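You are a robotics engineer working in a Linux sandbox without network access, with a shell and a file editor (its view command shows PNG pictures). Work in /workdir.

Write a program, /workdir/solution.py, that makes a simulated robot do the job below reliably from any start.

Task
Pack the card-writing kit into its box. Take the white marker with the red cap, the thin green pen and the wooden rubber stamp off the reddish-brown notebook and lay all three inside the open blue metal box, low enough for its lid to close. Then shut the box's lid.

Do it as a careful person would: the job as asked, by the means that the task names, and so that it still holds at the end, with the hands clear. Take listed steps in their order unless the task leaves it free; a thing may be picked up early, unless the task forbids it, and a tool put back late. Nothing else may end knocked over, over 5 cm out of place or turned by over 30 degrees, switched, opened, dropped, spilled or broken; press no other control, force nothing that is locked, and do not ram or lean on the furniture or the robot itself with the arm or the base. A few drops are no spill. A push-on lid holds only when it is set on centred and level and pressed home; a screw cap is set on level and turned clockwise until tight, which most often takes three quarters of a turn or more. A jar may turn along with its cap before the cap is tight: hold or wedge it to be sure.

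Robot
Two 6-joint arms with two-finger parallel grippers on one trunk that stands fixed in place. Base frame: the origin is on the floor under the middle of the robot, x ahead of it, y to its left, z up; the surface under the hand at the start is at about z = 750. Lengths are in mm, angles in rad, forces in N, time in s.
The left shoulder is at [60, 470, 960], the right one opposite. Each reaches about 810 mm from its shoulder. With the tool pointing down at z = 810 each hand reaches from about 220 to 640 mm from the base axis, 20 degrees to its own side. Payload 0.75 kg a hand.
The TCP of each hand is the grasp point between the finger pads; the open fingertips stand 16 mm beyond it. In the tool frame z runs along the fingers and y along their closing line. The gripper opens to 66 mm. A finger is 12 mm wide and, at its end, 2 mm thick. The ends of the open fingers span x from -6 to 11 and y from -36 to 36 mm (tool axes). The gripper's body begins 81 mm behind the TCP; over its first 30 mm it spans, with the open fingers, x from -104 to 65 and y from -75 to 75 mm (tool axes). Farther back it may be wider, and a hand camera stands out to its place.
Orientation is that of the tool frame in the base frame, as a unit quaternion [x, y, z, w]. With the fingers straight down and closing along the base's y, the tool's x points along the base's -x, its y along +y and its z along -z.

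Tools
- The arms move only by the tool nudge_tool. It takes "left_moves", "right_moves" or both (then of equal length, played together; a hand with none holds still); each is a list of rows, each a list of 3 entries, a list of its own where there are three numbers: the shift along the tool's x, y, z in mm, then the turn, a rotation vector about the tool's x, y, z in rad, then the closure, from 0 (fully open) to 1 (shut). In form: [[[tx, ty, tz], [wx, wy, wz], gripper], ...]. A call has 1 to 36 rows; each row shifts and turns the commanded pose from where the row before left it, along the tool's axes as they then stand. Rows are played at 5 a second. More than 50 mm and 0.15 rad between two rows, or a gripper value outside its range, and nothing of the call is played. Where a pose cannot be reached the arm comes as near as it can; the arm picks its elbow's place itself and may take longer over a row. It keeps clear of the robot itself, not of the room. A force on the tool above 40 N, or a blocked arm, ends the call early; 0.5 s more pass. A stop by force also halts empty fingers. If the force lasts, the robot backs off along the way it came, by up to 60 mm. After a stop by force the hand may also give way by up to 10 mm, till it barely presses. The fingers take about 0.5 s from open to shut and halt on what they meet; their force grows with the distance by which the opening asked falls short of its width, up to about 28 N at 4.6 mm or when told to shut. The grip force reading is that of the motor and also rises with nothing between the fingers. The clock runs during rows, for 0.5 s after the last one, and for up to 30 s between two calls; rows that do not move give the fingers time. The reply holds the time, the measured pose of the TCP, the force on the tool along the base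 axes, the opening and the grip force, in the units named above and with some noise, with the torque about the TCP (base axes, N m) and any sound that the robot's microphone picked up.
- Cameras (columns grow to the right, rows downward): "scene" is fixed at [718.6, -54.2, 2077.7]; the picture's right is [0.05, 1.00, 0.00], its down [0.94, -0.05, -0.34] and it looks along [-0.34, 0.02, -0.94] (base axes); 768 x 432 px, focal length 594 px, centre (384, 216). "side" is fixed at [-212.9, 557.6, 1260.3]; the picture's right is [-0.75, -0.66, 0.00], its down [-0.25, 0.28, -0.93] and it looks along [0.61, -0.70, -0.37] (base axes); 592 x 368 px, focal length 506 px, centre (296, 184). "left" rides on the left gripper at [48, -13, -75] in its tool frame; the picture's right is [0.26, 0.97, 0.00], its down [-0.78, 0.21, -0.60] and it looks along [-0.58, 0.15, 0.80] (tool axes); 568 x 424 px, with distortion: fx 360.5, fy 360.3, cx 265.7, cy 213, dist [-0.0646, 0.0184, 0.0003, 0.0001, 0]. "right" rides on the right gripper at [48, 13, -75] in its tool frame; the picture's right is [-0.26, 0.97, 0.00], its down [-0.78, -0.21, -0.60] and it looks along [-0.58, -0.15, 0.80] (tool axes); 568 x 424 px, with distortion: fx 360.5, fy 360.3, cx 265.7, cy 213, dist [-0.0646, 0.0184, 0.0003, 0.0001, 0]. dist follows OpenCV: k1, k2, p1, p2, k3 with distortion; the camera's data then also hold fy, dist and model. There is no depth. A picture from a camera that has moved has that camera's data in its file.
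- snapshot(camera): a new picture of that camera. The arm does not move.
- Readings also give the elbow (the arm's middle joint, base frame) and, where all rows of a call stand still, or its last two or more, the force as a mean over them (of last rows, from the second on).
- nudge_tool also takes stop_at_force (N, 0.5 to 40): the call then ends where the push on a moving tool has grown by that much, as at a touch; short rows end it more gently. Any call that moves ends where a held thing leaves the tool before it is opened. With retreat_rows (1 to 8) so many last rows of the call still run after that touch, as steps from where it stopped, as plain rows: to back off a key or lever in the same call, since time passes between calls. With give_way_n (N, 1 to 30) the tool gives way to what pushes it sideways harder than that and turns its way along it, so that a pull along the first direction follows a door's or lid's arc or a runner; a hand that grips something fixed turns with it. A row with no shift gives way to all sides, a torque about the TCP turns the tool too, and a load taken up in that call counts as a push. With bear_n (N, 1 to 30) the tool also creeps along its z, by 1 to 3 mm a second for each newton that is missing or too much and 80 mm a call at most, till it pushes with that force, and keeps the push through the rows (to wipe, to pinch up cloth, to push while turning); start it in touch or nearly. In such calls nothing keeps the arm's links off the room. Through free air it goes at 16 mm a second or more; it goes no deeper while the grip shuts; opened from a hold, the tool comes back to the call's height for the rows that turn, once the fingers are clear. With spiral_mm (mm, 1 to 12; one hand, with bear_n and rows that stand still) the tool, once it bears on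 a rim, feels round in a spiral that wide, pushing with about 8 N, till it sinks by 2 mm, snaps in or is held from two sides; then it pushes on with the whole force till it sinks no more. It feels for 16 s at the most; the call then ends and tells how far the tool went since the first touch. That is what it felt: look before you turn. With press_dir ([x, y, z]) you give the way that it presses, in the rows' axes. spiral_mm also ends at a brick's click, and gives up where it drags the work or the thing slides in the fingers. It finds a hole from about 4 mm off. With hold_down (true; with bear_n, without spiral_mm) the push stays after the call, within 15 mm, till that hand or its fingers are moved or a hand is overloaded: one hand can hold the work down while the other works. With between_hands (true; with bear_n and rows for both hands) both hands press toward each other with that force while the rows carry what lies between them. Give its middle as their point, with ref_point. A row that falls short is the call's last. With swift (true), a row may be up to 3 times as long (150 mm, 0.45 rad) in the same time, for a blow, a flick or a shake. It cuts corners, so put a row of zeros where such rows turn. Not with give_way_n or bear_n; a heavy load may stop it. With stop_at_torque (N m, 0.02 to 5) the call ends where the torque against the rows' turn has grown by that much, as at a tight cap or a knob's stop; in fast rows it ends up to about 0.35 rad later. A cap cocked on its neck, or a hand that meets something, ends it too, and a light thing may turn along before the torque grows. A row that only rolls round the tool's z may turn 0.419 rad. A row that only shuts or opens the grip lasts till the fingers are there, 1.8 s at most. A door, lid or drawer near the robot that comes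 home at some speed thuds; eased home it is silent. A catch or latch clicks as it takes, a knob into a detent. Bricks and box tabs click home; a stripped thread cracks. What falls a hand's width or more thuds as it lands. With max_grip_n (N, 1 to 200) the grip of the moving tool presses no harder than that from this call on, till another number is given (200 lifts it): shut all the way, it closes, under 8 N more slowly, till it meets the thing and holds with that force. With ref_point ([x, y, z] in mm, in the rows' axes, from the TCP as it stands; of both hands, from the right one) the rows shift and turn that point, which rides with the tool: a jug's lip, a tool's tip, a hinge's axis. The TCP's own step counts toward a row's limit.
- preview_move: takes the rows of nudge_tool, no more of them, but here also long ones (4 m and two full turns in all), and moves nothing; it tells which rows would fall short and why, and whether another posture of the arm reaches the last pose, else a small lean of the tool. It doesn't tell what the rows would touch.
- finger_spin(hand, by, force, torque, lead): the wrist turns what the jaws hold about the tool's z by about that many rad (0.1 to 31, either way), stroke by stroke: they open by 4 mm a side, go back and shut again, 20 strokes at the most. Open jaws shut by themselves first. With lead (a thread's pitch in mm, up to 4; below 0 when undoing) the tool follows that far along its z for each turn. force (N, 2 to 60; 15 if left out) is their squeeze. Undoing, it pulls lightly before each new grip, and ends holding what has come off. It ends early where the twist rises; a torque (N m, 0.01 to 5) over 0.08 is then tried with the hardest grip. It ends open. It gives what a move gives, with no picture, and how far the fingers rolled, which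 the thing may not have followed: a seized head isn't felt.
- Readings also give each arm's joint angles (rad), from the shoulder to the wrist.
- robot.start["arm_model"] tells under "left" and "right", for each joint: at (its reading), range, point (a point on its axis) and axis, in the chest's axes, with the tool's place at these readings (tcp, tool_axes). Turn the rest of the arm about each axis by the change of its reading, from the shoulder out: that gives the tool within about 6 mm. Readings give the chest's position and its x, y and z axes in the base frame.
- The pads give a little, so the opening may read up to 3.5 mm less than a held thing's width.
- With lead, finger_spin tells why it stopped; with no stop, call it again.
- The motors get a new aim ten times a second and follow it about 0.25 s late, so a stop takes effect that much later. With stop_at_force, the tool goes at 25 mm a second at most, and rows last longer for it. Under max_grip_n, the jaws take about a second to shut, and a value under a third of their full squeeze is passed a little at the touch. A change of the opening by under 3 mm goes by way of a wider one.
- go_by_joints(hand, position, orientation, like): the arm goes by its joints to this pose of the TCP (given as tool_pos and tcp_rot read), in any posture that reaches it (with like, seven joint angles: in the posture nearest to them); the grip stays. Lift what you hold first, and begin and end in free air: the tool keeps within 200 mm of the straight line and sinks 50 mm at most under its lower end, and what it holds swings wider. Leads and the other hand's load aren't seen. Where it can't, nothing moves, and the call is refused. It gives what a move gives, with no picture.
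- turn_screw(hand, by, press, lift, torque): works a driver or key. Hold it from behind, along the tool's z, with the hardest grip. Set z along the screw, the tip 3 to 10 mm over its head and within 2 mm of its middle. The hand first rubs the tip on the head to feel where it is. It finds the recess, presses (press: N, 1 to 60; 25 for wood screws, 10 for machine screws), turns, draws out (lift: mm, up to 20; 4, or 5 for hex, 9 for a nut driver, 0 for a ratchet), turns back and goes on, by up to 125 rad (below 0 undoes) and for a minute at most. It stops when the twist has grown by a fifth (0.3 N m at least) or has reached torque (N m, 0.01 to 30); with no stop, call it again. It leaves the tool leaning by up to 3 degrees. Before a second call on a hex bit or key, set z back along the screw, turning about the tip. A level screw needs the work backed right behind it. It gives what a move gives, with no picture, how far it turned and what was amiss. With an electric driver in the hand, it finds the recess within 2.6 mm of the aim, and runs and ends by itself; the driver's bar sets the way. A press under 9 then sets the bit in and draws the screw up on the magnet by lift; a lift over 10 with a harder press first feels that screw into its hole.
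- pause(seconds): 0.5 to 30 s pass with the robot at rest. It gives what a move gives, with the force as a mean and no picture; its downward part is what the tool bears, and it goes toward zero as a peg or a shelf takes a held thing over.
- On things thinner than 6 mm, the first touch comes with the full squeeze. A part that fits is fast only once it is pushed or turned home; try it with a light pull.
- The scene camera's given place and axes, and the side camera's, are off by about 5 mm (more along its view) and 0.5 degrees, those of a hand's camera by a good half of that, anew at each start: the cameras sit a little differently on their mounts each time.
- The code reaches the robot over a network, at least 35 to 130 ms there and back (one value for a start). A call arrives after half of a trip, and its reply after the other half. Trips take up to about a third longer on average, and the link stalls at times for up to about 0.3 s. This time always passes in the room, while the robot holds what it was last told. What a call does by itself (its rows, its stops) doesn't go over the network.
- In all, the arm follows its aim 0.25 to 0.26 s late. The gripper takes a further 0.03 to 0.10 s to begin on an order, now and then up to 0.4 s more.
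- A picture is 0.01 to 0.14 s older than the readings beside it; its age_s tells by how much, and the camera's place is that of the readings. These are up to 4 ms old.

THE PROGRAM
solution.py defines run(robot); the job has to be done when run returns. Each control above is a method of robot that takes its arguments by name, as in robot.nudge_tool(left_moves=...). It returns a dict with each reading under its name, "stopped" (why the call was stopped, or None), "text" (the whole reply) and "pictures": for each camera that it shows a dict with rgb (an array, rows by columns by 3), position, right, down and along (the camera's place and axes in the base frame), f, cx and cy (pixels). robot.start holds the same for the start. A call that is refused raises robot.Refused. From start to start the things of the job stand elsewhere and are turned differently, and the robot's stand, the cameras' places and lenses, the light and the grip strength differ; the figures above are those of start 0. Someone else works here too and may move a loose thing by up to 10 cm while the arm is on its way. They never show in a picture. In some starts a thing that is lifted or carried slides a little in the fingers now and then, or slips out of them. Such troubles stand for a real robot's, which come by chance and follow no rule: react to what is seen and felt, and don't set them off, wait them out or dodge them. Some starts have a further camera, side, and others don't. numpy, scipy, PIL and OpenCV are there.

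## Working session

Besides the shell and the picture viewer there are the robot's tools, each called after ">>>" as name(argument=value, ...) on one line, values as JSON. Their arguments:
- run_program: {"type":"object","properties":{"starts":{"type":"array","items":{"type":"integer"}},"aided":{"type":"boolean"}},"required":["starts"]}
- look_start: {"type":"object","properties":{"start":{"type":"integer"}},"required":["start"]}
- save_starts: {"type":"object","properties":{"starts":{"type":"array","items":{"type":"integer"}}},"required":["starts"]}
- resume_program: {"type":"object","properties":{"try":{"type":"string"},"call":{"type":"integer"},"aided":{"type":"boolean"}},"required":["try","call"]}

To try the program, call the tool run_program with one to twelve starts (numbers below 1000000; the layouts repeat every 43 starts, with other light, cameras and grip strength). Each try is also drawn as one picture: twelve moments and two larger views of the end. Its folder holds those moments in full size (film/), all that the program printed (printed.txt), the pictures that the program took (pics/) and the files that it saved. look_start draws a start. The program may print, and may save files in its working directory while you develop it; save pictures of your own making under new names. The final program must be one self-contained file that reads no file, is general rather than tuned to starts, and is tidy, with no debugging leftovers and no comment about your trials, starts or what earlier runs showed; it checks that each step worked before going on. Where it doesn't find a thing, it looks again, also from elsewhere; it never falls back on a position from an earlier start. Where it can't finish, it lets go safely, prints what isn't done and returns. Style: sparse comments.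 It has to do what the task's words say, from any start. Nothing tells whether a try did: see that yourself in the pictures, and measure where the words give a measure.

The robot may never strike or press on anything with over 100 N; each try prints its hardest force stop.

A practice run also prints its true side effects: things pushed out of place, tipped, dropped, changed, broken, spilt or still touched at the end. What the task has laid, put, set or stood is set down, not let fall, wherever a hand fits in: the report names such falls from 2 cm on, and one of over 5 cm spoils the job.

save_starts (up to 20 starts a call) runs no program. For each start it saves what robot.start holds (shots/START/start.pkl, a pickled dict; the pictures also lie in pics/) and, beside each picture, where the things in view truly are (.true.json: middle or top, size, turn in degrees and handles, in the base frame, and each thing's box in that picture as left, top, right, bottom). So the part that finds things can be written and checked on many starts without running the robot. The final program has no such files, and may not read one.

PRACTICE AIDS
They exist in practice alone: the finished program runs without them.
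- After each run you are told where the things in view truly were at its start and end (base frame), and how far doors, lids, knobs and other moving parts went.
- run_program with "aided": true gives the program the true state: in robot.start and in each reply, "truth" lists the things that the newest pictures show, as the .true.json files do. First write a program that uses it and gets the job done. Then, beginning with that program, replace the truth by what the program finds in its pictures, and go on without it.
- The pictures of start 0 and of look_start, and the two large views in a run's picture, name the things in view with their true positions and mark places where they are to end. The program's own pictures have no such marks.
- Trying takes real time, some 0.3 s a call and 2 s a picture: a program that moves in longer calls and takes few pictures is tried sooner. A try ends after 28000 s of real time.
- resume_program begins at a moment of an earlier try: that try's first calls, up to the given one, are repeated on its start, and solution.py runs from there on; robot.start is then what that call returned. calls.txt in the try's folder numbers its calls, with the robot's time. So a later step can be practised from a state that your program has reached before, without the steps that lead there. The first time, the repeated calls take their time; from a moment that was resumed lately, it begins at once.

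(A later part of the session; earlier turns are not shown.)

```bash
cd /workdir && cat src/d_vision.py src/e_world.py
```

```text
# ---------------------------------------------------------------- pictures

RANDOM = np.random.default_rng(0)


def colour_maps(rgb):
    """For each colour of the things, how well each pixel has it (0 to 1)."""
    soft = cv2.GaussianBlur(rgb.astype(np.float32), (0, 0), 0.6)
    log = np.log(soft + 8)
    red, blue, value = log[..., 0] - log[..., 1], log[..., 2] - log[..., 1], soft.max(2)
    pale = (abs(red - 0.03) < 0.2) & (abs(blue) < 0.16) & (value > 110)
    if pale.mean() > 0.01:
        grey = pale & (value <= max(245, np.percentile(value[pale], 5)))
        red, blue = red - np.median(red[grey]), blue - np.median(blue[grey])
        value = value / np.percentile(value[pale], 70)
    else:
        value = value / 220
    strength, hue = np.hypot(red, blue), np.degrees(np.arctan2(blue, red))

    def band(low, high, blur, weak, strong):
        return (ramp(hue, low - blur, low + blur) * ramp(hue, high + blur, high - blur)
                * ramp(strength, weak, strong))

    maps = np.zeros((9,) + value.shape, np.float32)
    maps[BLUE] = band(80, 155, 8, 0.1, 0.25)
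    maps[RED] = band(-12, 20, 4, 0.25, 0.4) * ramp(blue + 0.3 * red, 0.09, 0.15)
    maps[BROWN] = band(-30, 8, 4, 0.12, 0.25) * (1 - maps[RED])
    maps[WHITE] = ramp(strength, 0.2, 0.1) * ramp(value, 0.35, 0.48)
    maps[GREEN] = band(-170, -100, 10, 0.1, 0.25)
    maps[WOOD] = band(-80, -36, 5, 0.18, 0.35)
    maps[DARK] = ramp(strength, 0.3, 0.18) * ramp(value, 0.45, 0.33)
    return maps


def camera_pose(picture):
    u, _, v = np.linalg.svd(np.array([picture["right"], picture["down"], picture["along"]], float).T)
    return pose(u @ v, picture["position"])


def motions(x, pivot):
    """Transforms that shift by x[:, :3] and turn by x[:, 3:] about the pivot."""
    T = shift(*(pivot + x[:, :3]).T)
    T[:, :3, :3] = Rotation.from_rotvec(x[:, 3:]).as_matrix()
    return T @ shift(*-pivot)


class View:
    """A picture, the place of its camera, and what in it is hidden by the robot or the box."""

    def __init__(self, picture, box, robot_balls=np.zeros((0, 4))):
        self.rgb, self.box = picture["rgb"].astype(np.float32), box
        self.size = np.array(self.rgb.shape[1::-1])
        self.focal = np.array([picture["f"], picture.get("fy", picture["f"])])
        self.middle = np.array([picture["cx"], picture["cy"]]) - 0.5
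        self.dist = np.array(picture.get("dist", np.zeros(5)), float)
        self.pose = camera_pose(picture)
        self.maps = colour_maps(self.rgb)
        self.maps[ROBOT] = self.maps[DARK]
        radii = (robot_balls[:, 3] + 6) / self.mm_per_pixel(robot_balls[:, :3])
        for (u, v), radius in zip(self.project(robot_balls[:, :3]), radii):
            cv2.circle(self.maps[ROBOT], (round(u), round(v)), round(radius), 1.0, -1)
        self.maps[ROBOT] *= 1 - self.maps[:WHITE].max(0)
        self.maps[ROBOT_OR_BOX] = np.maximum(self.maps[ROBOT], self.maps[BLUE])

    def mm_per_pixel(self, points):
        return norm(points - self.pose[:3, 3]) / self.focal[0]

    def project(self, points, moves=np.eye(4)):
        p = carry(inverse(self.pose) @ moves, points)
        xy = np.clip(p[..., :2] / np.maximum(p[..., 2:], 1), -1.5, 1.5)
        if self.dist.any():
            r2 = xy[..., :1] ** 2 + xy[..., 1:] ** 2
            xy = xy * (1 + r2 * (self.dist[0] + self.dist[1] * r2))
        return xy * self.focal + self.middle

    def on_level(self, pixels, z):
        xy = cv2.undistortPoints(((pixels - self.middle) / self.focal)[:, None], np.eye(3), self.dist)
        rays = np.c_[xy[:, 0], np.ones(len(xy))] @ self.pose[:3, :3].T
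        eye = self.pose[:3, 3]
        return eye + rays * ((z - eye[2]) / np.minimum(rays[:, 2], -1e-3))[:, None]

    def read(self, pixels, colours, veils):
        """How well these pixels have the colours, and how far they are veiled or off the picture."""
        u, v = np.rint(pixels[..., 0]).astype(int), np.rint(pixels[..., 1]).astype(int)
        within = (u >= 0) & (u < self.size[0]) & (v >= 0) & (v < self.size[1])
        at, flat_maps = (v * self.size[0] + u) * within, self.maps.ravel()
        shade, veil = (flat_maps[at + (k * self.size.prod()).astype(int)] for k in (colours, veils))
        return shade * within, np.where(within, veil, 1)

    def sees_into_box(self, points):
        eye, to_box = self.pose[:3, 3], inverse(self.box.pose)
        at_rim = eye + (points - eye) * (eye[2] - TABLE_Z - BOX_HEIGHT) / (eye[2] - points[:, 2:])
        past_lid = self.box.parts[1].entry(carry(to_box, [eye])[0], carry(to_box, points)) > 1
        return self.box.spans(at_rim, BOX_HALF) & past_lid

    def outline(self, thing, T):
        """Rows of point, outward normal, colour, veil and inradius along the outline of a thing at T."""
        eye = carry(inverse(T), self.pose[None, :3, 3])[0]
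        aloft = thing is self.box or T[2, 3] > TABLE_Z + BOX_HEIGHT
        inside = not aloft and self.box.spans(T[None, :3, 3], BOX_HALF)[0]
        rows = []
        for part in thing.parts:
            points, normals = part.contour(eye, thing.step)
            clear = np.ones(len(points), bool)
            for other in thing.parts:
                if other is not part:
                    limit = np.inf if other.colour == part.colour else 0.95
                    clear &= other.entry(eye, points + normals * thing.step ** 2 / 8) >= limit
            if inside:
                clear &= self.sees_into_box(carry(T, points))
            kind = np.tile([part.colour, ROBOT if aloft or inside else ROBOT_OR_BOX, part.inradius], (len(points), 1))
            rows.append(np.c_[carry(T, points), normals @ T[:3, :3].T, kind][clear])
        return np.concatenate(rows)

    def evidence(self, outline, moves=np.eye(4), blur=1):
        """How many outline points have their colour inside but not outside, and how many are in sight."""
        points, normals, (colours, veils, inradius) = outline[:, :3], outline[:, 3:6], outline[:, 6:].T
        reach = np.maximum(np.resize([2, 7, 4, 11], len(points)) * blur, 1.3 * self.mm_per_pixel(points))
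        inside, outside = points - normals * np.minimum(reach, inradius)[:, None], points + normals * reach[:, None]
        inner, veil_in = self.read(self.project(inside, moves), colours, veils)
        outer, veil_out = self.read(self.project(outside, moves), colours, veils)
        seen = 1 - np.where(colours >= DARK, veil_out, veil_in * (1 - outer))
        return ((inner - outer) * seen).sum(-1), seen.sum(-1)

    def merit(self, outline, moves=np.eye(4), blur=1):
        hits, seen = self.evidence(outline, moves, blur)
        return hits - 0.25 * seen

    def match(self, thing, T):
        """The share of the outline in sight that matches, and the share that is in sight."""
        outline = self.outline(thing, T)
        hits, seen = self.evidence(outline)
        return hits / max(seen, 5), seen / max(len(outline), 1)

    def climb(self, outline, pivot, spread, count=400, blur=1):
        """The motion about the pivot, drawn from the covariance spread, that suits the outline best."""
        best, doubt = np.zeros(6), np.linalg.pinv(spread)
        for scale in (1, 0.5, 0.25, 0.12):
            trials = best + RANDOM.multivariate_normal(np.zeros(6), spread * scale ** 2, count)
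            trials[0] = best
            merit = self.merit(outline, motions(trials, pivot), max(1, blur * scale))
            best = trials[np.argmax(merit - 0.3 * ((trials @ doubt) * trials).sum(1))]
        return motions(best[None], pivot)[0]

    def settle(self, thing, T):
        """The best resting pose near T."""
        size = max(1.0, thing.parts[0].size[1] / 50)
        for spread, blur in ((flat(5 * size, rad(7)), size), (flat(2, rad(2)), 1)):
            T = self.climb(self.outline(thing, T), T[:3, 3], spread, 120, blur) @ T
        return T

    def guesses(self, thing, key, floor_at, allowed):
        """Likely resting poses, from the patches that have the colour of the part key."""
        count, labels = cv2.connectedComponents((self.maps[key.colour] > 0.5).astype(np.uint8))
        v, u = np.nonzero(labels)
        if not len(u):
            return []
        pixels, labels = np.c_[u, v].astype(float), labels[v, u]
        spots = self.on_level(pixels, TABLE_Z + 20)
        area, blur = key.size[1:].prod(), max(1.0, key.size[1] / 50)
        shares = np.bincount(labels, self.mm_per_pixel(spots) ** 2 * allowed(spots), count) / area
        found = []
        for label in np.argsort(abs(np.log(shares + 1e-9)))[:4]:
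            if not 0.07 < shares[label] < 6:
                continue
            seeds = RANDOM.choice(pixels[labels == label], int(70 * blur))
            floor = floor_at(self.on_level(seeds, TABLE_Z + 20).mean(0))
            for rest in thing.rests:
                centre = carry(rest, [key.centre])[0]
                spots = self.on_level(seeds, floor + centre[2])
                middle = spots.mean(0)
                moves = shift(*((spots - middle + RANDOM.normal(0, key.size[1] / 8, spots.shape))[:, :2]).T)
                row = []
                for yaw in rad(np.arange(0, 360, 12)):
                    T = shift(*middle) @ turn("z", yaw) @ shift(*-centre) @ rest
                    merit = self.merit(self.outline(thing, T), moves, blur)
                    row.append((merit.max(), moves[merit.argmax()] @ T))
                found += [row[k - 1] for k in range(len(row)) if row[k - 2][0] < row[k - 1][0] >= row[k][0]]
        return [T for _, T in sorted(found, key=lambda pair: -pair[0])[:6]]

    def edges(self, outline, reach):
        """Look along the normals for the true edge: usable points, their pixels and directions."""
        points, normals = outline[:, :3], outline[:, 3:6]
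        pixels = self.project(points)
        if not len(points):
            return points, pixels, pixels
        along = self.project(points + np.cross(normals, self.pose[:3, 3] - points) / 1000) - pixels
        across = along[:, ::-1] * [1, -1] / np.maximum(norm(along), 1e-9)[:, None]
        across *= np.sign((across * (self.project(points + 0.1 * normals) - pixels)).sum(1))[:, None]
        steps = np.arange(-reach - 5, reach + 6)
        samples = (pixels[:, None] + across[:, None] * steps[:, None]).astype(np.float32)
        shade, veil = self.read(samples, outline[:, 6:7], outline[:, 7:8])
        at = np.arange(5, len(steps) - 5)
        score = sum(shade[:, at - k] - np.maximum(shade, veil)[:, at + k] for k in (2, 3, 4, 5)) / 4
        score += 0.1 * (shade[:, at - 1] - shade[:, at + 1]) - 0.1 * abs(steps[at]) / reach
        best = at[score.argmax(1)]
        rgb = cv2.remap(self.rgb, samples[..., 0], samples[..., 1], cv2.INTER_LINEAR)
        rgb = rgb[np.arange(len(rgb))[:, None], best[:, None] + np.arange(-4, 5)]
        inner, outer = rgb[:, :2].mean(1, keepdims=True), rgb[:, -2:].mean(1, keepdims=True)
        share = ((rgb[:, 2:-2] - outer) * (inner - outer)).sum(2) / (((inner - outer) ** 2).sum(2) + 1e-6)
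        offset = steps[best] - 2.5 + np.clip(share, -0.2, 1.2).sum(1)
        good = (score.max(1) > 0.65) & (outline[:, 6] != DARK)
        return points[good], (pixels + across * offset[:, None])[good], across[good]

    def fit(self, things, spreads, carrier=None):
        """Fit the things' poses to their edges. A camera that rides on a hand is fitted too: carrier
        gives that hand's pose, expected pose and spread; its new pose and spread are returned."""
        hand, expected, spread = carrier or (self.pose, self.pose, np.zeros((6, 6)))
        mount = inverse(hand) @ self.pose
        poses = [hand] + [thing.pose for thing in things]
        priors = [expected] + poses[1:]
        stiffness = block_diag(*[np.linalg.inv(s + 1e-12 * np.eye(6)) for s in [spread] + spreads])
        for reach in (14, 9, 5, 4):
            found = [self.edges(self.outline(thing, thing.pose), reach) for thing in things]
            found = [(carry(inverse(thing.pose), f[0]),) + f[1:] for thing, f in zip(things, found)]
            for _ in range(3):
                matrix = stiffness.copy()
                pull = stiffness @ np.concatenate([gap(a, b) for a, b in zip(priors, poses)])
                for k, (local, pixels, across) in enumerate(found, 1):
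                    points = carry(poses[k], local)
                    here = self.project(points)
                    miss = ((here - pixels) * across).sum(1)
                    slope = np.stack([((self.project(points + d) - here) * across).sum(1) * 100
                                      for d in 0.01 * np.eye(3)], 1)
                    J = np.zeros((len(points), len(pull)))
                    for j, sign in ((0, -1), (k, 1)):
                        J[:, 6 * j:6 * j + 6] = sign * np.c_[slope, np.cross(points - poses[j][:3, 3], slope)]
                    weight = 0.2 / ((reach / 4) ** 2 + miss ** 2)
                    matrix += J.T @ (J * weight[:, None])
                    pull += J.T @ (weight * miss)
                poses = [nudged(T, x) for T, x in zip(poses, -np.linalg.solve(matrix, pull).reshape(-1, 6))]
                self.pose = poses[0] @ mount
            for thing, T in zip(things, poses[1:]):
                thing.pose = T
        return poses[0], np.linalg.inv(matrix)[:6, :6]

# ---------------------------------------------------------------- what lies where

class World:
    def __init__(self):
        self.lid_angle = LID_OPEN
        self.box = Thing("box", box_parts(self.lid_angle), 8, [np.eye(4)])
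        corners = rounded(BOOK_HALF, 1, 0) + rounded(BOOK_HALF, 1, BOOK_HEIGHT)
        self.notebook = Thing("notebook", [Solid(BROWN, corners)], 8, [np.eye(4)])
        self.items = make_items()
        self.held, self.last_seen = set(), {}
        self.keep_out = []

    def known(self):
        return [t for t in [self.box, self.notebook] + self.items if t.pose is not None and t not in self.held]

    def floor_at(self, point):
        if self.box.spans([point], BOX_HALF)[0]:
            return TABLE_Z + BOX_FLOOR
        return TABLE_Z + BOOK_HEIGHT * self.notebook.spans([point], BOOK_HALF)[0]

    def in_box(self, item, T):
        balls = placed(T, item.balls)
        return self.box.spans(balls[:, :3], BOX_HALF).all() and balls[:, 2:].sum(1).max() < TABLE_Z + BOX_HEIGHT

    def packed(self, thing):
        return thing in self.items and thing in self.known() and self.in_box(thing, thing.pose)

    def blocks(self, lid=True):
        """What the arms keep clear of, but for the floor and the loose items."""
        (a, b), h, T = BOX_HALF, BOX_HEIGHT, self.box.pose
        blocks = [block(np.eye(4), (-300, -620, 0), (168, 620, 835))] + self.keep_out
        if T is not None:
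            blocks += [block(T, (-a, -b, 0), (a, 4 - b, h)), block(T, (-a, b - 4, 0), (a, b + 4, h)),
                       block(T, (-a, -b, 0), (5 - a, b, h)), block(T, (a - 5, -b, 0), (a, b, h))]
            blocks += [block(T @ lid_frame(self.lid_angle), (-a, -176, -1), (a, 0, 27))] * lid
        return blocks

    def fence(self):
        """Other things stand around the work, so the room beyond and beside the notebook is left alone."""
        corners = carry(self.notebook.pose, self.notebook.parts[0].corners)
        low, high = corners.min(0), corners.max(0)
        self.keep_out = [block(np.eye(4), (high[0] + 60, low[1], 0), (1500, 1000, 1100)),
                         block(np.eye(4), (190, high[1] + 150, 0), (1500, 1000, 900))]

    def search_area(self, thing, radius):
        def allowed(points):
            near = norm(points[:, :2] - self.last_seen.get(thing, (400, 0, 0))[:2]) < radius
            return near & (points[:, 0] > 170) & (block_gap(np.c_[points, 0 * near][:, None], self.keep_out) > -20)
        return allowed

    def locate(self, view, thing, radius):
        """Confirm the thing where it was, or find it anew. False if this view doesn't show it."""
        options, hidden, packed = [], False, self.packed(thing)
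        if thing.pose is not None:
            hidden = view.match(thing, thing.pose)[1] < 0.25
            if not hidden:
                options.append(view.settle(thing, thing.pose))
        if not options or view.match(thing, options[0])[0] < 0.72:
            floor_at = self.floor_at if thing in self.items else lambda point: TABLE_Z
            allowed = self.search_area(thing, radius)
            options += [view.settle(thing, T) for key in thing.keys for T in view.guesses(thing, key, floor_at, allowed)]
        best, found = 0, None
        for T in options:
            share, in_sight = view.match(thing, T)
            merit = (share - 0.4) * np.sqrt(in_sight) * (1 if T[2, 2] > 0.9 else 0.8)
            needed = 0.33 if hidden or (packed and not self.in_box(thing, T)) else 0.12
            if merit > max(best, needed) and in_sight > 0.2:
                best, found = merit, T
        if found is not None:
            thing.pose, self.last_seen[thing] = found, found[:3, 3]
        elif thing in self.items and not hidden and not packed:
            thing.pose = None
        return found is not None

    def gauge_lid(self, view):
        merits = {}
        for angle in (LID_OPEN, rad(95), rad(85), rad(75), 0):
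            self.box.parts = box_parts(angle)
            share, in_sight = view.match(self.box, view.settle(self.box, self.box.pose))
            merits[angle] = share + 0.05 * (angle == self.lid_angle)
        angle = max(merits, key=merits.get)
        if merits[angle] > 0.7:
            self.lid_angle = angle
        self.box.parts = box_parts(self.lid_angle)

    def survey(self, view, radius):
        """Update everything from a picture of the fixed camera."""
        riders = {item: inverse(self.box.pose) @ item.pose for item in self.items if self.packed(item)}
        for thing in (self.box, self.notebook):
            if self.locate(view, thing, 450):
                view.fit([thing], [flat(5, rad(3))])
        for item, place in riders.items():
            item.pose = self.box.pose @ place
        if self.notebook.pose is not None and not self.keep_out:
            self.fence()
            self.last_seen.update({item: self.notebook.pose[:3, 3] for item in self.items})
        for item in self.items:
            if item not in self.held:
                self.locate(view, item, radius)

    def align(self, view, expected, spread, wanted):
        """The true pose and spread of the hand whose camera took this view, or None if too little
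        of the known things is in it. The wanted things are looked for anew."""
        start, back = view.pose, None
        outlines = [view.outline(thing, thing.pose) for thing in self.known()]
        if outlines:
            outline = np.concatenate(outlines)
            back = inverse(view.climb(outline, expected[:3, 3], spread + loose(3, rad(0.4)), 800, 2))
            view.pose = back @ start
            hits, seen = view.evidence(outline)
            if hits < 12 or hits < 0.4 * seen:
                view.pose, back = start, None
        for thing in wanted:
            self.locate(view, thing, 250)
        if back is None:
            return None
        things = [thing for thing in self.known() if view.match(thing, thing.pose)[0] > 0.5]
        spreads = [flat(3, rad(3)) if thing in self.items else flat(1.5, rad(0.7)) for thing in things]
        return view.fit(things, spreads, (back @ expected, expected, spread))
```

```bash
cd /workdir && cat src/f_rig.py devtail.py lg.sh ov.py lib.py build.py
```

```text
# ---------------------------------------------------------------- driving the arms

FRICTION = rad([0.22, 0.85, 0.6, 0.25, 0.35, 0.35])
JOINT_DOUBT = rad([1.3, 1.1, 0.8, 2.8, 1.6, 1.6])


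class Arm:
    """The joints truly stand off their readings by bias[:6], and bias[6:] nudges the pose that follows
    into the fixed camera's frame; the hand's camera measures both. aim is the commanded posture,
    which has to lead the joints by their friction."""

    def __init__(self, hand, start):
        self.hand, self.opening = hand, FULL_OPEN
        self.load, self.grip = None, None
        self.read(start)
        self.aim = self.q
        # The joints' errors turn the hand more than they shift it.
        doubt, J = np.diag(JOINT_DOUBT ** 2), jacobian(hand, self.q)[:3]
        doubt -= doubt @ J.T @ np.linalg.solve(J @ doubt @ J.T + 36 * np.eye(3), J @ doubt)
        self.bias, self.doubt = np.zeros(12), block_diag(doubt, flat(10, rad(0.5)) + loose(3, rad(0.3)))
        self.mount = inverse(self.reading) @ camera_pose(start["pictures"][hand])
        self.seat_camera(start["pictures"][hand])

    def seat_camera(self, picture):
        """The open fingers in the picture show how the camera truly sits on the hand."""
        fingers, spread = open_fingers(), loose(3, rad(0.3))
        view = View(picture, fingers)
        view.pose = self.mount
        fingers.pose = view.climb(view.outline(fingers, np.eye(4)), np.zeros(3), spread)
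        view.fit([fingers], [spread])
        share, in_sight = view.match(fingers, fingers.pose)
        if share > 0.8 and in_sight > 0.3:
            self.mount = inverse(fingers.pose) @ self.mount

    def read(self, reply):
        self.reading = pose(Rotation.from_quat(reply[self.hand + "_tcp_rot"]).as_matrix(),
                            reply[self.hand + "_tool_pos"])
        self.q = joints_for(self.hand, self.reading)
        self.width = reply[self.hand + "_grip_width"]

    @property
    def pose(self):
        return self.pose_at(self.q)

    @property
    def load_pose(self):
        return self.pose @ inverse(self.grip.pose)

    def pose_at(self, q):
        return nudged(tool_pose(self.hand, q + self.bias[:6]), self.bias[6:])

    def joints(self, T):
        return joints_for(self.hand, nudged(T, -self.bias[6:])) - self.bias[:6]

    def balls(self, q, opening):
        links = link_balls(self.hand, q + self.bias[:6]) + np.r_[self.bias[6:9], 0]
        return np.concatenate([placed(self.pose_at(q), hand_balls(self.hand, opening)), links], -2)

    def learn(self, measure):
        """A Kalman step; measure turns the expected pose and its spread into better ones, or None."""
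        self.doubt[6:, 6:] += loose(1.2, rad(0.2))
        H = np.c_[jacobian(self.hand, self.q + self.bias[:6]), np.eye(6)]
        spread = H @ self.doubt @ H.T
        fitted = measure(self.pose, spread)
        if fitted:
            gain = self.doubt @ H.T @ np.linalg.inv(spread)
            self.bias = self.bias + gain @ gap(self.pose, fitted[0])
            self.doubt = self.doubt - gain @ (spread - fitted[1]) @ gain.T
        return bool(fitted)


class Rig:
    def __init__(self, robot):
        self.robot = robot
        self.arms = {hand: Arm(hand, robot.start) for hand in HANDS}

    def other(self, arm):
        return self.arms[OTHER[arm.hand]]

    def play(self, arm, aims):
        poses = tool_pose(arm.hand, np.vstack([arm.aim, aims]))
        steps = inverse(poses[:-1]) @ poses[1:]
        turns = Rotation.from_matrix(steps[:, :3, :3]).as_rotvec()
        closure = float(np.clip(1 - arm.opening / FULL_OPEN, 0, 1))
        rows = [[step[:3, 3].round(3).tolist(), w.round(6).tolist(), closure] for step, w in zip(steps, turns)]
        for first in range(0, len(rows), 36):
            try:
                reply = self.robot.nudge_tool(**{arm.hand + "_moves": rows[first:first + 36]})
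            except self.robot.Refused as refusal:
                arm.aim = arm.q
                raise Trouble(f"a move was refused: {refusal}") from None
            for each in self.arms.values():
                each.read(reply)
            if reply["stopped"]:
                arm.aim = arm.q
                raise Trouble(f"the {arm.hand} arm stopped: {reply['stopped']}")
        arm.aim = aims[-1]
        if arm.load and arm.width < 3:
            raise Trouble(f"the {arm.load.name} slipped out")

    def follow(self, arm, path, speed):
        """Lead the joints along a fine path through free air, speed mm a row at the most."""
        aims, lead = [arm.aim], np.clip(arm.aim - arm.q, -FRICTION, FRICTION)
        for before, q in zip(np.vstack([arm.q, path]), path):
            lead = np.clip(lead + 8 * (q - before), -FRICTION, FRICTION)
            aims.append(q + lead)
        aims = np.array(aims)
        poses = tool_pose(arm.hand, aims)
        turns = Rotation.from_matrix((inverse(poses[:-1]) @ poses[1:])[:, :3, :3]).magnitude()
        way = np.r_[0, np.maximum(norm(np.diff(poses[:, :3, 3], axis=0)), 300 * turns).cumsum()]
        rows = int(np.ceil(way[-1] / speed)) + 2
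        pace = np.minimum(np.minimum(np.arange(1, rows + 1), np.arange(rows, 0, -1)), 3).cumsum()
        marks = way[-1] * np.r_[pace, pace[-1]] / pace[-1]
        self.play(arm, np.stack([np.interp(marks, way, joint) for joint in aims.T], 1))
        arm.aim = arm.q + np.clip(arm.aim - arm.q, -FRICTION, FRICTION)

    def settle(self, arm, goal, within):
        for _ in range(4):
            if not differs(arm.pose, goal, within, within / 100) or differs(arm.pose, goal, 30, 0.5):
                break
            self.follow(arm, arm.joints(goal[None]), 12)
        if differs(arm.pose, goal, within + 6, 0.15):
            raise Trouble(f"the {arm.hand} hand did not get to its place")

    def glide(self, arm, goals, within=None, speed=14):
        """Take the tool along straight lines through the goals."""
        corners = [arm.pose] + list(goals)
        path = arm.joints(np.concatenate([line(a, b)[1:] for a, b in zip(corners, corners[1:])]))
        if leeway(path).min() < -0.08 or abs(np.diff(np.vstack([arm.q, path]), axis=0)).max() > 0.5:
            raise Trouble(f"the {arm.hand} arm doesn't reach there")
        self.follow(arm, path, speed)
        if within:
            self.settle(arm, goals[-1], within)

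    def raise_aim(self, arm, mm):
        """Returns how far the hand followed."""
        before, aim = arm.reading[2, 3], joints_for(arm.hand, moved(tool_pose(arm.hand, arm.aim), mm * UP))
        self.play(arm, np.array([aim, aim]))
        return arm.reading[2, 3] - before

    def feel_down(self, arm, most):
        """Step down until the hand stalls, then up until it just comes free. False if nothing was met."""
        lag = 0.0
        for _ in range(int(np.ceil(most / 3)) + 2):
            lost = 3 + self.raise_aim(arm, -3)
            lag = lag + lost if lost > 0.9 else 0.0
            if lag > 3.6 and lost > 2:
                risen = self.raise_aim(arm, lag + 3)
                for _ in range(8):
                    if risen > 0.8:
                        break
                    risen += self.raise_aim(arm, 2)
                return True
        return False

    def set_opening(self, arm, opening):
        arm.opening = min(opening, FULL_OPEN)
        self.play(arm, np.array([arm.aim] * 3))

    def view(self, camera, box):
        picture = self.robot.snapshot(camera=camera)["pictures"][camera]
        if camera in HANDS:
            arm = self.arms[camera]
            view = View(picture, box)
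            view.pose = arm.pose @ arm.mount
            return view
        return View(picture, box, np.concatenate([arm.balls(arm.q, arm.width) for arm in self.arms.values()]))


# ---- development only
import pickle, time, traceback, faulthandler
np.set_printoptions(precision=1, suppress=True, linewidth=220)
_LOG = open('log.txt', 'w'); _S = {'t': 0.0, 'n': 0, 'calls': 0, 'truth': {}, 'shots': [], 'dump': lambda: None}
def say(*a): print('%5.1f c%d' % (_S['t'], _S['calls']), *a, file=_LOG, flush=True)
def six(x): return np.r_[x[:3], np.degrees(x[3:])]
def desc(T):
    if T is None: return 'None'
    return '(%.0f %.0f %.0f) tilt%.0f yaw%.0f' % (*T[:3, 3], np.degrees(np.arccos(np.clip(abs(T[2, 2]), 0, 1))), np.degrees(np.arctan2(-T[1, 0], -T[0, 0])))
class Spy:
    def __init__(s, robot): s.r = robot; s.start = robot.start; s.Refused = robot.Refused
    def __getattr__(s, name):
        def call(**k):
            r = getattr(s.r, name)(**k); _S['calls'] += 1
            _S['t'] = r.get('time', _S['t'])
            extra = [l for l in r['text'].split('\n') if l and not l.startswith(('left', 'right', 'chest', 'time', 'stops so far', 'truth'))]
            if name != 'snapshot':
                _S['last'] = r
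                if extra or r['stopped']: say('   TEXT', r['stopped'], extra)
            else: _S['pic'] = (k['camera'], r['pictures'][k['camera']])
            if r.get('truth') and name == 'snapshot':
                tr = r['truth']; tr = tr['things'] if isinstance(tr, dict) and 'things' in tr else tr
                _S['truth'] = {t['name']: t for t in tr}
            return r
        return call
def wrap(cls, name, before=None, after=None):
    f = getattr(cls, name)
    def g(self, *a, **k):
        if before: before(self, *a, **k)
        out = f(self, *a, **k)
        if after: after(self, out, *a, **k)
        return out
    setattr(cls, name, g)
def keep(view, things, tag):
    im = view.rgb[..., ::-1].astype(np.uint8).copy()
    for t in things:
        if t.pose is None: continue
        for u, v in view.project(view.outline(t, t.pose)[:, :3]):
            if abs(u) < 3000 and abs(v) < 3000: cv2.circle(im, (int(u * 16), int(v * 16)), 12 if tag == 'scene' else 22, (0, 255, 255), -1, cv2.LINE_AA, 4)
    cv2.putText(im, 'c%d %s' % (_S['calls'], tag), (105 if tag == 'scene' else 5, 18), 0, .6, (255, 0, 255), 2)
    cv2.imwrite('o%03d_%s.jpg' % (_S['calls'], tag), im)
def _state(job):
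    return dict(calls=_S['calls'], poses={t.name: t.pose for t in [job.world.box, job.world.notebook] + job.world.items}, held=[t.name for t in job.world.held], lid=job.world.lid_angle,
                last_seen={t.name: p for t, p in job.world.last_seen.items()}, keep_out=job.world.keep_out,
                arms={h: dict(vars(a), doubt=a.doubt.copy(), load=a.load and a.load.name, grip=a.grip and tuple(a.grip)) for h, a in job.rig.arms.items()})
def _view(self, out, *a): _S['view'] = out; _S['pre'] = _state(_S['job'])
wrap(Rig, 'view', after=_view)
wrap(Job, '__init__', before=lambda job, robot: _S.update(job=job), after=lambda job, out, robot: say('mounts', *[a.mount[:3, 3] - (inverse(a.reading) @ camera_pose(robot.start['pictures'][a.hand]))[:3, 3] for a in job.arms]))
def _shot(kind):
    pic = dict(_S['pic'][1]); pic['rgb'] = cv2.imencode('.png', pic['rgb'])[1]
    _S['shots'].append(dict(_S['pre'], kind=kind, camera=_S['pic'][0], pic=pic, truth=_S['truth'], post=_state(_S['job'])))
def _look(job, out, arm, wanted=()):
    v = _S['view']; _shot('look'); pre = _S['pre']['arms'][arm.hand]['bias']
    was = nudged(tool_pose(arm.hand, arm.q + pre[:6]), pre[6:])
    say('look', arm.hand, out[1], desc(arm.pose), 'innov', six(gap(was, arm.pose)), 'dq', np.degrees(arm.bias[:6]), 'c', six(arm.bias[6:]), ' '.join('%s %.2f/%.2f' % (t.name[0], *v.match(t, t.pose)) for t in job.world.known()))
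    for t in wanted: say('     ', t.name, desc(t.pose))
    keep(v, job.world.known(), arm.hand)
wrap(Job, 'look', None, _look)
_N = {'cash box': 'b', 'cash box lid': 'l', 'notebook': 'n', 'marker pen': 'm', 'pen': 'p', 'rubber stamp': 's'}
def _survey(w, out, v, *a, **k):
    _shot('survey')
    say('survey lid %.0f' % np.degrees(w.lid_angle), ' | '.join('%s %s %.2f/%.2f' % (t.name[0], desc(t.pose), *v.match(t, t.pose)) for t in w.known()))
    if _S['truth']: say('   truth', ' | '.join('%s (%.0f %.0f %.0f) %s' % (s, *_S['truth'][n]['centre'], _S['truth'][n].get('yaw')) for n, s in _N.items() if n in _S['truth']))
    keep(v, w.known(), 'scene')
wrap(World, 'survey', None, _survey)
def _ml0(job, giver, taker): _S['was'] = giver.load_pose
def _ml(job, out, giver, taker):
    it = giver.load; x = gap(_S['was'], it.pose); R = taker.pose[:3, :3].T
    say('load', it.name, 'moved in taker axes', R @ x[:3], np.degrees(R @ x[3:]), '%.2f/%.2f' % _S['view'].match(it, it.pose)); keep(_S['view'], [it] + job.world.known(), taker.hand); _S['shots'][-1].update(kind='load', post=_state(job))
wrap(Job, 'measure_load', _ml0, _ml)
def _follow(rig, out, arm, path, speed): say('   follow', arm.hand[0], desc(arm.pose), 'miss', six(gap(tool_pose(arm.hand, path[-1]), arm.reading)), 'w', arm.width, 'F', _S['last'][arm.hand + '_force'])
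wrap(Rig, 'follow', after=_follow)
wrap(Rig, 'raise_aim', after=lambda rig, out, arm, o: say('   step %.1f' % o, arm.pose[:3, 3], 'F', _S['last'][arm.hand + '_force']))
wrap(Rig, 'set_opening', after=lambda rig, out, arm, o: say('   opening', arm.hand[0], o, arm.width, _S['last'][arm.hand + '_gripper_force']))
def _fetch(p, out, item):
    arm, pick = out; say('PLAN', item.name, arm.hand, 'pick %.0f' % pick.score, desc(pick.pose))
wrap(Planner, 'fetching', after=_fetch)
wrap(Planner, 'lowering', after=lambda p, out: say('PLAN lid', out[0].hand, len(out[1]), desc(out[1][0]), desc(out[1][-1])))
wrap(Planner, 'pressing', after=lambda p, out: say('PLAN press', out[0].hand, desc(out[1].pose)))
wrap(Job, 'pass_over', before=lambda job, arm, m: say('PASS', arm.hand, '%.0f' % m.score, desc(m.giver_pose)))
wrap(Job, 'set_down', before=lambda job, arm, s: say('SET_DOWN', arm.hand))
wrap(Job, 'hold', after=lambda job, out, arm, item, grip, w: say('HOLD', arm.hand, 'off', six(gap(np.eye(4), inverse(item.pose @ grip.pose) @ arm.pose))))
wrap(Job, 'forget_load', before=lambda job, arm: say('LET GO', desc(arm.load_pose)))
_ti = Trouble.__init__
def _trouble(self, *a): say('TROUBLE', *a); Exception.__init__(self, *a)
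Trouble.__init__ = _trouble
_run = run
def run(robot):
    t0 = time.time(); faulthandler.dump_traceback_later(3600, exit=True, file=_LOG)
    try: _run(Spy(robot))
    except Exception: say(traceback.format_exc()); print(traceback.format_exc()[-600:])
    finally:
        faulthandler.cancel_dump_traceback_later(); pickle.dump(_S["shots"], open('shots.pkl', 'wb')); print('sim %.0f s, real %.0f s, cpu %.0f s, %d calls' % (_S['t'], time.time() - t0, time.process_time(), _S['calls']))
#!/bin/bash
# lg.sh run lo hi [pattern to drop]
awk -v lo=$2 -v hi=$3 '{c=substr($2,2)+0; if(c>=lo&&c<=hi)print}' runs/$1/log.txt | grep -vE "${4:-^XXX}" | sed 's/  */ /g' | cut -c1-${W:-210}
import glob,sys,cv2,re
from mont import mont
# ov.py run:lo-hi[s] ...
ims=[]
for a in sys.argv[1:]:
    d,r=a.split(':');sc=r.endswith('s');lo,hi=map(int,r.rstrip('s').split('-'))
    for f in sorted(glob.glob('runs/'+d+'/o*.jpg')):
        if lo<=int(re.findall(r'o(\d+)_',f)[-1])<=hi and (sc or 'scene' not in f):
            i=cv2.imread(f);ims.append(cv2.resize(i if i.shape[1]==568 else i[:,100:680],(426,318),interpolation=cv2.INTER_AREA))
cv2.imwrite('v/a.png',mont(ims,min(4,len(ims))));print(len(ims))
import glob
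exec(compile(''.join(open(f).read() for f in sorted(glob.glob('/workdir/src/*.py'))),'all.py','exec'))
open('/workdir/all.py','w').write(''.join(open(f).read() for f in sorted(glob.glob('/workdir/src/*.py'))))
import dev,time,pickle
from mont import mont
np.set_printoptions(precision=1,suppress=True,linewidth=200)
NAMES={'box':'cash box','notebook':'notebook','marker':'marker pen','pen':'pen','stamp':'rubber stamp'}
def truepose(name,T):
    t=T[NAMES[name]];c=t['centre'];y=rad(t['yaw'])
    if name=='box':return shift(c[0],c[1],750)@turn('z',y)
    if name=='notebook':return shift(c[0],c[1],750)@turn('z',y+np.pi/2)
    if name=='stamp':return shift(c[0],c[1],764)@turn('z',np.pi/2)
    return shift(c[0],c[1],764+(9.2 if name=='marker' else 5.2))@turn('z',np.pi/2)
def paint(view,things,s=1):
    im=cv2.resize(view.rgb[...,::-1].astype(np.uint8),None,fx=s,fy=s,interpolation=cv2.INTER_CUBIC)
    for t in things:
        if t.pose is None: continue
        o=view.outline(t,t.pose)
        for u,v in (view.project(o[:,:3])+.5)*s-.5:
            if abs(u)<3000 and abs(v)<3000: cv2.circle(im,(int(u*16),int(v*16)),24,(0,255,255),-1,cv2.LINE_AA,4)
    return im
def mapim(view):
    pal=np.array([(255,80,0),(40,60,130),(0,0,255),(230,230,230),(0,220,0),(0,190,240),(90,40,90)],np.float32)
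    return np.clip(np.tensordot(view.maps[:7],pal,(0,0)),0,255).astype(np.uint8)
class Fake:
    def __init__(s,start): s.start=start
def truejob(i):
    s,T=dev.load(i);job=Job(Fake(s));w=job.world
    for t in [w.box,w.notebook]+w.items:t.pose=truepose(t.name,T)
    w.fence();return job,s,T
def describe(T):
    z=T[:3,2];x=-T[:3,0]
    return '(%4.0f %4.0f %4.0f) tilt%3.0f yaw%5.0f'%(*T[:3,3],np.degrees(np.arccos(-z[2])),np.degrees(np.arctan2(x[1],x[0])))
import glob,sys
s=''.join(open(f).read() for f in sorted(glob.glob('/workdir/src/*.py')))
for extra in sys.argv[1:]: s+=open(extra).read()
open('/workdir/solution.py','w').write(s);compile(s,'solution.py','exec');print(len(s.split('\n')),'lines')
```

```bash
cd /workdir && ./lg.sh 011_start3 118 142 "survey|truth" ; echo ------; ./lg.sh 011_start9 140 165 "survey|truth"; ls runs/011_start3 runs/011_start3/film | head -40
```

```text
209.9 c118 follow r (213 -304 1073) tilt1 yaw56 miss [-2. -3.8 3.1 0.5 -1.1 0.6] w 65.8 F [9.1, 8.0, 4.0]
209.9 c120 look left True (210 304 1075) tilt1 yaw-55 innov [ 0.2 0. 0.1 -0. -0. -0. ] dq [-1.1 -0.2 0.4 2.7 -0.7 0.6] c [-1.6 -1.2 -1.4 0.3 -0.2 -0.1] b 0.87/0.73 n 0.97/1.00 m 0.85/1.00 p 0.84/0.99 s 0.86/1.0
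209.9 c121 look right True (212 -304 1073) tilt1 yaw56 innov [-1.4 0.1 -0.5 -0.1 0.1 0.1] dq [-0.8 -0.2 0.2 1.2 0.1 1.2] c [-6.1 0.9 -1.9 -0.1 0. 0.1] b 0.89/0.82 n 0.83/0.53 m 0.72/1.00 p 0.67/1.00 s 0.80/1.00
209.9 c121 PLAN stamp left pick 26 (337 191 829) tilt0 yaw93
221.3 c122 follow l (336 189 917) tilt1 yaw93 miss [-0.7 -2. 8.3 -1.1 -0.4 0.5] w 58.1 F [-9.8, 9.0, 1.0]
221.3 c124 look left True (338 188 917) tilt1 yaw93 innov [ 1.3 -0.8 -0.6 -0.1 -0. -0. ] dq [-1.1 -0.2 0.3 2.7 -0.6 0.6] c [-0.5 -2. -2.4 0.2 -0.2 -0.1] b 0.00/0.00 n 1.00/0.37 m 0.00/0.00 p 0.00/0.00 s 0.93/0.
221.3 c124 stamp (338 190 764) tilt0 yaw89
224.9 c125 follow l (337 193 860) tilt0 yaw89 miss [-1.1 -0.2 -1.2 0.2 0.2 -0.2] w 58.1 F [1.9, -3.7, 6.8]
224.9 c126 look left True (337 193 859) tilt0 yaw89 innov [-0.1 0.6 -0.6 0. 0. 0. ] dq [-1.1 -0.2 0.3 2.7 -0.6 0.6] c [-0.5 -1.4 -2.9 0.2 -0.2 -0.1] b 0.00/0.00 n 1.00/0.29 m 0.00/0.00 p 0.00/0.00 s 0.95/0.90
224.9 c126 stamp (338 191 764) tilt0 yaw94
227.5 c127 follow l (337 194 832) tilt0 yaw95 miss [-1.1 0.3 -2.7 -0.1 0.4 0.6] w 58.1 F [-1.2, -1.3, 4.0]
228.9 c128 follow l (338 193 827) tilt0 yaw94 miss [-0.6 -0.2 -1.7 -0. 0. -0.3] w 58.1 F [0.7, 1.2, 4.2]
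230.2 c129 opening l 0 29.0 24.6
230.2 c129 HOLD left off [ 0.2 0.9 2.5 -0. -0.2 0.3]
232.8 c130 follow l (336 193 897) tilt1 yaw94 miss [-1. 0.2 -4.8 0.6 0.5 0.2] w 29.0 F [-0.3, 1.6, -10.6]
232.8 c130 PASS left 17 (347 34 904) tilt55 yaw-0
239.6 c131 follow l (348 35 907) tilt55 yaw0 miss [ 1. 0.3 3.2 0. -0.4 0.2] w 29.0 F [2.5, -2.0, 5.8]
245.3 c132 follow r (348 -47 941) tilt51 yaw-89 miss [ 1.7 -0.4 6.1 0.7 -0.4 -0.4] w 65.8 F [-9.4, -9.9, 1.7]
245.3 c133 look right True (349 -48 942) tilt51 yaw-89 innov [ 0.9 -1.3 0.7 -0.2 -0.2 -0.1] dq [-0.9 -0.2 0.2 1.3 0. 1.1] c [-5.6 -0.1 -0.9 -0.3 -0. 0. ] b 0.90/0.36 n 0.52/0.31 m 0.88/0.98 p 0.98/0.73
245.3 c133 load stamp moved in taker axes [-5.9 -3.9 2.3] [ 1. -5.7 -1.1] 0.88/0.82
248.8 c134 follow r (342 -15 902) tilt45 yaw-87 miss [ 0.5 -0.3 0.2 0.2 -0.4 0.2] w 43.1 F [-9.1, -11.3, 2.3]
248.8 c135 look right True (342 -15 902) tilt45 yaw-87 innov [-0.1 -0.2 -0.1 0. -0.1 -0. ] dq [-0.9 -0.2 0.3 1.3 0. 1.1] c [-5.7 -0.2 -1. -0.3 -0.1 -0. ] b 0.90/0.28 n 0.50/0.17 m 0.79/0.29 p 0.00/0.00
248.8 c135 load stamp moved in taker axes [-7.5 -4.2 11.8] [-1.4 -0. 2.4] 0.86/0.81
252.0 c136 follow r (349 9 874) tilt45 yaw-91 miss [10.1 -1.4 9.8 0.9 -1.2 -0.5] w 43.1 F [-7.3, -20.1, 11.4]
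253.6 c137 follow r (346 10 870) tilt45 yaw-92 miss [ 6.5 -1.1 5.3 0.4 -0.6 -1.2] w 43.1 F [7.4, -8.8, 14.1]
254.9 c138 follow r (343 10 866) tilt45 yaw-92 miss [ 3.5 -0.7 1.3 0.3 -0. -0.9] w 43.4 F [5.2, -8.3, 13.3]
256.3 c139 follow r (341 10 864) tilt45 yaw-92 miss [ 2.1 -0.5 -0.5 0.2 0.2 -0.1] w 43.4 F [-2.8, -19.8, 12.8]
258.0 c140 follow r (340 10 863) tilt44 yaw-92 miss [ 1.2 -0.5 -1.2 -0.5 0. -0.2] w 43.4 F [15.3, -1.9, 6.1]
259.8 c141 opening r 0 14.3 25.0
259.8 c141 HOLD right off [-0.9 0. 0.5 -0.1 -0.3 0.1]
260.8 c142 TEXT stopped in row 2 (right hand): the held thing left the tool; the commanded pose is now the measured one ['stopped in row 2 (right hand): the held thing left the tool; the commanded pose is now t
260.8 c142 TROUBLE the left arm stopped: stopped in row 2 (right hand): the held thing left the tool; the commanded pose is now the measured one
------
252.0 c141 look left True (211 303 1080) tilt2 yaw-55 innov [ 0.4 -0.6 -0.3 -0.1 -0.1 0.1] dq [-1.5 0.3 -0.1 5. -3.3 -0.9] c [ 5.1 -0.2 0.1 0.2 -0.2 0.3] b 0.93/0.72 n 0.94/1.00 m 0.87/1.00 p 0.80/0.98 s 0.83/1
252.0 c142 look right True (211 -306 1072) tilt1 yaw55 innov [ 0.1 -1.3 0.3 -0. 0.1 -0.1] dq [-0.5 -0.1 -0.6 1.1 0.1 -2.9] c [ 9.4 0.3 -2.9 -0.1 0.1 -0.2] b 0.96/0.71 n 0.80/0.66 m 0.78/1.00 p 0.84/0.94 s 0.89/
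252.0 c142 PLAN stamp left pick 26 (304 95 829) tilt0 yaw92
265.9 c143 follow l (304 94 918) tilt1 yaw92 miss [-0.7 -1. 8.4 -0.8 -0.9 -0. ] w 58.0 F [-7.9, 12.4, -0.4]
265.9 c145 look left True (304 92 917) tilt1 yaw92 innov [ 0.4 -1.4 -0.4 -0.1 0. -0. ] dq [-1.5 0.3 -0.2 5.1 -3.3 -0.9] c [ 5.1 -1.5 -0.7 0.1 -0.1 0.3] b 0.00/0.00 n 0.99/0.40 m 0.00/0.00 p 0.00/0.00 s 0.98/1.0
265.9 c145 stamp (306 96 764) tilt0 yaw-89
269.6 c146 follow l (305 101 859) tilt0 yaw91 miss [-1.7 2.8 -1.5 0.4 -0. -0.4] w 58.0 F [2.0, -2.9, 6.7]
270.9 c147 follow l (305 100 859) tilt0 yaw92 miss [-1.8 1.6 -2.2 0.4 0.2 0.5] w 58.0 F [-8.9, 11.9, 0.1]
272.3 c148 follow l (307 99 861) tilt0 yaw91 miss [0.9 0.7 0.3 0.2 0.2 0.1] w 58.0 F [-8.5, 8.6, -1.4]
272.3 c149 look left True (307 99 861) tilt0 yaw92 innov [-0.1 0.5 -0.5 0. 0. 0. ] dq [-1.5 0.3 -0.2 5. -3.3 -0.9] c [ 5.2 -1. -1.1 0.1 -0.1 0.3] b 0.00/0.00 n 1.00/0.29 m 0.00/0.00 p 0.00/0.00 s 0.97/0.92
272.3 c149 stamp (306 96 764) tilt0 yaw-87
275.0 c150 follow l (304 100 834) tilt0 yaw93 miss [-1.6 1.8 -0.9 0.2 -0. -0.2] w 58.0 F [2.5, -2.7, 5.8]
276.3 c151 follow l (307 97 829) tilt0 yaw94 miss [ 0.9 -0.8 0.1 0.2 -0.1 0.5] w 58.0 F [-8.3, 11.5, 2.3]
277.7 c152 opening l 0 29.9 32.9
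277.7 c152 HOLD left off [ 1.8 -1.9 -0.2 0.1 0.1 -0.8]
280.3 c153 follow l (309 97 898) tilt1 yaw94 miss [ 0.9 0.8 -6.3 0.8 0.6 0.2] w 29.9 F [-0.1, -0.2, -10.0]
280.3 c153 PASS left 15 (344 87 906) tilt55 yaw180
286.5 c154 follow l (345 86 907) tilt56 yaw-180 miss [ 1.1 -0.3 1.6 -0.7 -0.2 0.3] w 29.9 F [12.0, -9.2, -6.1]
292.3 c155 follow r (349 1 935) tilt49 yaw-89 miss [ 2.7 -2.5 0.8 -0.1 -0.6 -0.3] w 66.0 F [-7.3, -10.7, 1.7]
292.3 c156 look right True (350 3 936) tilt49 yaw-89 innov [ 1.2 1.9 0.8 0.1 -0.2 -0. ] dq [-0.5 -0.1 -0.7 1.1 0.2 -3.1] c [10.1 2.2 -2.7 -0. 0. -0.4] b 0.92/0.10 n 0.91/0.85 m 0.00/0.00 p 0.00/0.00
292.3 c156 load stamp moved in taker axes [-3.7 -1.7 -2. ] [-0.9 1. 1.2] 0.64/0.83
295.8 c157 follow r (344 29 909) tilt50 yaw-91 miss [ 0.2 0.3 0.8 -0.1 -0.3 -0. ] w 43.0 F [-6.9, -12.3, 3.2]
295.8 c158 look right True (345 29 910) tilt50 yaw-91 innov [ 0.2 -0.1 0.9 -0.1 -0. -0. ] dq [-0.6 -0.1 -0.7 1.1 0.2 -3.1] c [10.2 2.2 -1.8 -0.1 -0. -0.4] b 0.00/0.00 n 0.89/0.73 m 0.00/0.00 p 0.00/0.00
295.8 c158 load stamp moved in taker axes [-1.4 -0.6 2.2] [ 1.9 -1.1 0.5] 0.66/0.68
298.9 c159 follow r (353 52 892) tilt50 yaw-92 miss [ 8.6 -2.5 6.8 0.8 -0.6 -0.8] w 43.0 F [-7.6, -18.7, 8.6]
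300.5 c160 follow r (350 53 889) tilt49 yaw-92 miss [ 6. -1.3 4.1 0.2 -0.4 -0.8] w 43.3 F [3.9, -9.8, 12.1]
301.8 c161 follow r (347 53 886) tilt49 yaw-92 miss [ 2.6 -1.4 0.7 -0.1 -0.2 -0.3] w 43.3 F [6.3, -6.4, 13.6]
303.2 c162 follow r (345 54 884) tilt49 yaw-92 miss [ 1. -0.6 -0.4 -0. 0.1 -0.1] w 43.5 F [5.2, -10.1, 12.0]
304.6 c163 opening r 0 13.9 33.1
304.6 c163 HOLD right off [-1. -2.1 1.3 0.5 0. 0.1]
305.5 c164 TEXT stopped in row 2 (right hand): the held thing left the tool; the commanded pose is now the measured one ['stopped in row 2 (right hand): the held thing left the tool; the commanded pose is now t
305.5 c164 TROUBLE the left arm stopped: stopped in row 2 (right hand): the held thing left the tool; the commanded pose is now the measured one
306.7 c165 TROUBLE the stamp slipped out
306.7 c165 LET GO (327 35 855) tilt57 yaw2
runs/011_start3:
calls.txt
film
film.png
log.txt
o003_scene.jpg
o004_left.jpg
o005_right.jpg
o007_scene.jpg
o008_left.jpg
o011_left.jpg
o014_scene.jpg
o015_left.jpg
o016_right.jpg
o018_scene.jpg
o019_left.jpg
o021_left.jpg
o038_scene.jpg
o040_scene.jpg
o057_left.jpg
o059_scene.jpg
o060_left.jpg
o061_right.jpg
o063_scene.jpg
o064_left.jpg
o066_left.jpg
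o085_right.jpg
o088_right.jpg
o099_scene.jpg
o101_scene.jpg
o117_right.jpg
o119_scene.jpg
o120_left.jpg
o121_right.jpg
o123_scene.jpg
o124_left.jpg
o126_left.jpg
o133_right.jpg
o135_right.jpg
o147_scene.jpg
```

```bash
cd /workdir && ls runs/011_start3/film runs/011_start9/film; ls runs/011_start3/pics | head -80 | tr '\n' ' '; python3 - <<'E'
import cv2,numpy as np
a=[cv2.imread(f'runs/011_start3/o{n}_right.jpg') for n in (133,135)]
b=[cv2.imread(f'runs/011_start9/o{n}_right.jpg') for n in (156,158)]
cv2.imwrite('v/a.png',np.vstack([np.hstack(a),np.hstack(b)]))
E
```

```text
runs/011_start3/film:
00_0s.png
01_25s.png
02_57s.png
03_83s.png
04_115s.png
05_174s.png
06_240s.png
07_311s.png
08_356s.png
09_388s.png
10_401s.png
11_426s.png

runs/011_start9/film:
00_0s.png
01_25s.png
02_67s.png
03_95s.png
04_131s.png
05_170s.png
06_218s.png
07_266s.png
08_336s.png
09_373s.png
10_397s.png
11_415s.png
000_left.json 000_left.png 000_right.json 000_right.png 000_scene.json 000_scene.png 000_side.json 000_side.png 004_scene.json 004_scene.png 005_left.json 005_left.png 006_right.json 006_right.png 010_scene.json 010_scene.png 011_left.json 011_left.png 015_left.json 015_left.png 019_scene.json 019_scene.png 020_left.json 020_left.png 021_right.json 021_right.png 024_scene.json 024_scene.png 025_left.json 025_left.png 027_left.json 027_left.png 048_scene.json 048_scene.png 050_scene.json 050_scene.png 070_left.json 070_left.png 073_scene.json 073_scene.png 074_left.json 074_left.png 075_right.json 075_right.png 078_scene.json 078_scene.png 079_left.json 079_left.png 081_left.json 081_left.png 105_right.json 105_right.png 108_right.json 108_right.png 121_scene.json 121_scene.png 123_scene.json 123_scene.png 140_right.json 140_right.png 143_scene.json 143_scene.png 144_left.json 144_left.png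 145_right.json 145_right.png 148_scene.json 148_scene.png 149_left.json 149_left.png 151_left.json 151_left.png 159_right.json 159_right.png 161_right.json 161_right.png 175_scene.json 175_scene.png 176_left.json 176_left.png 
```

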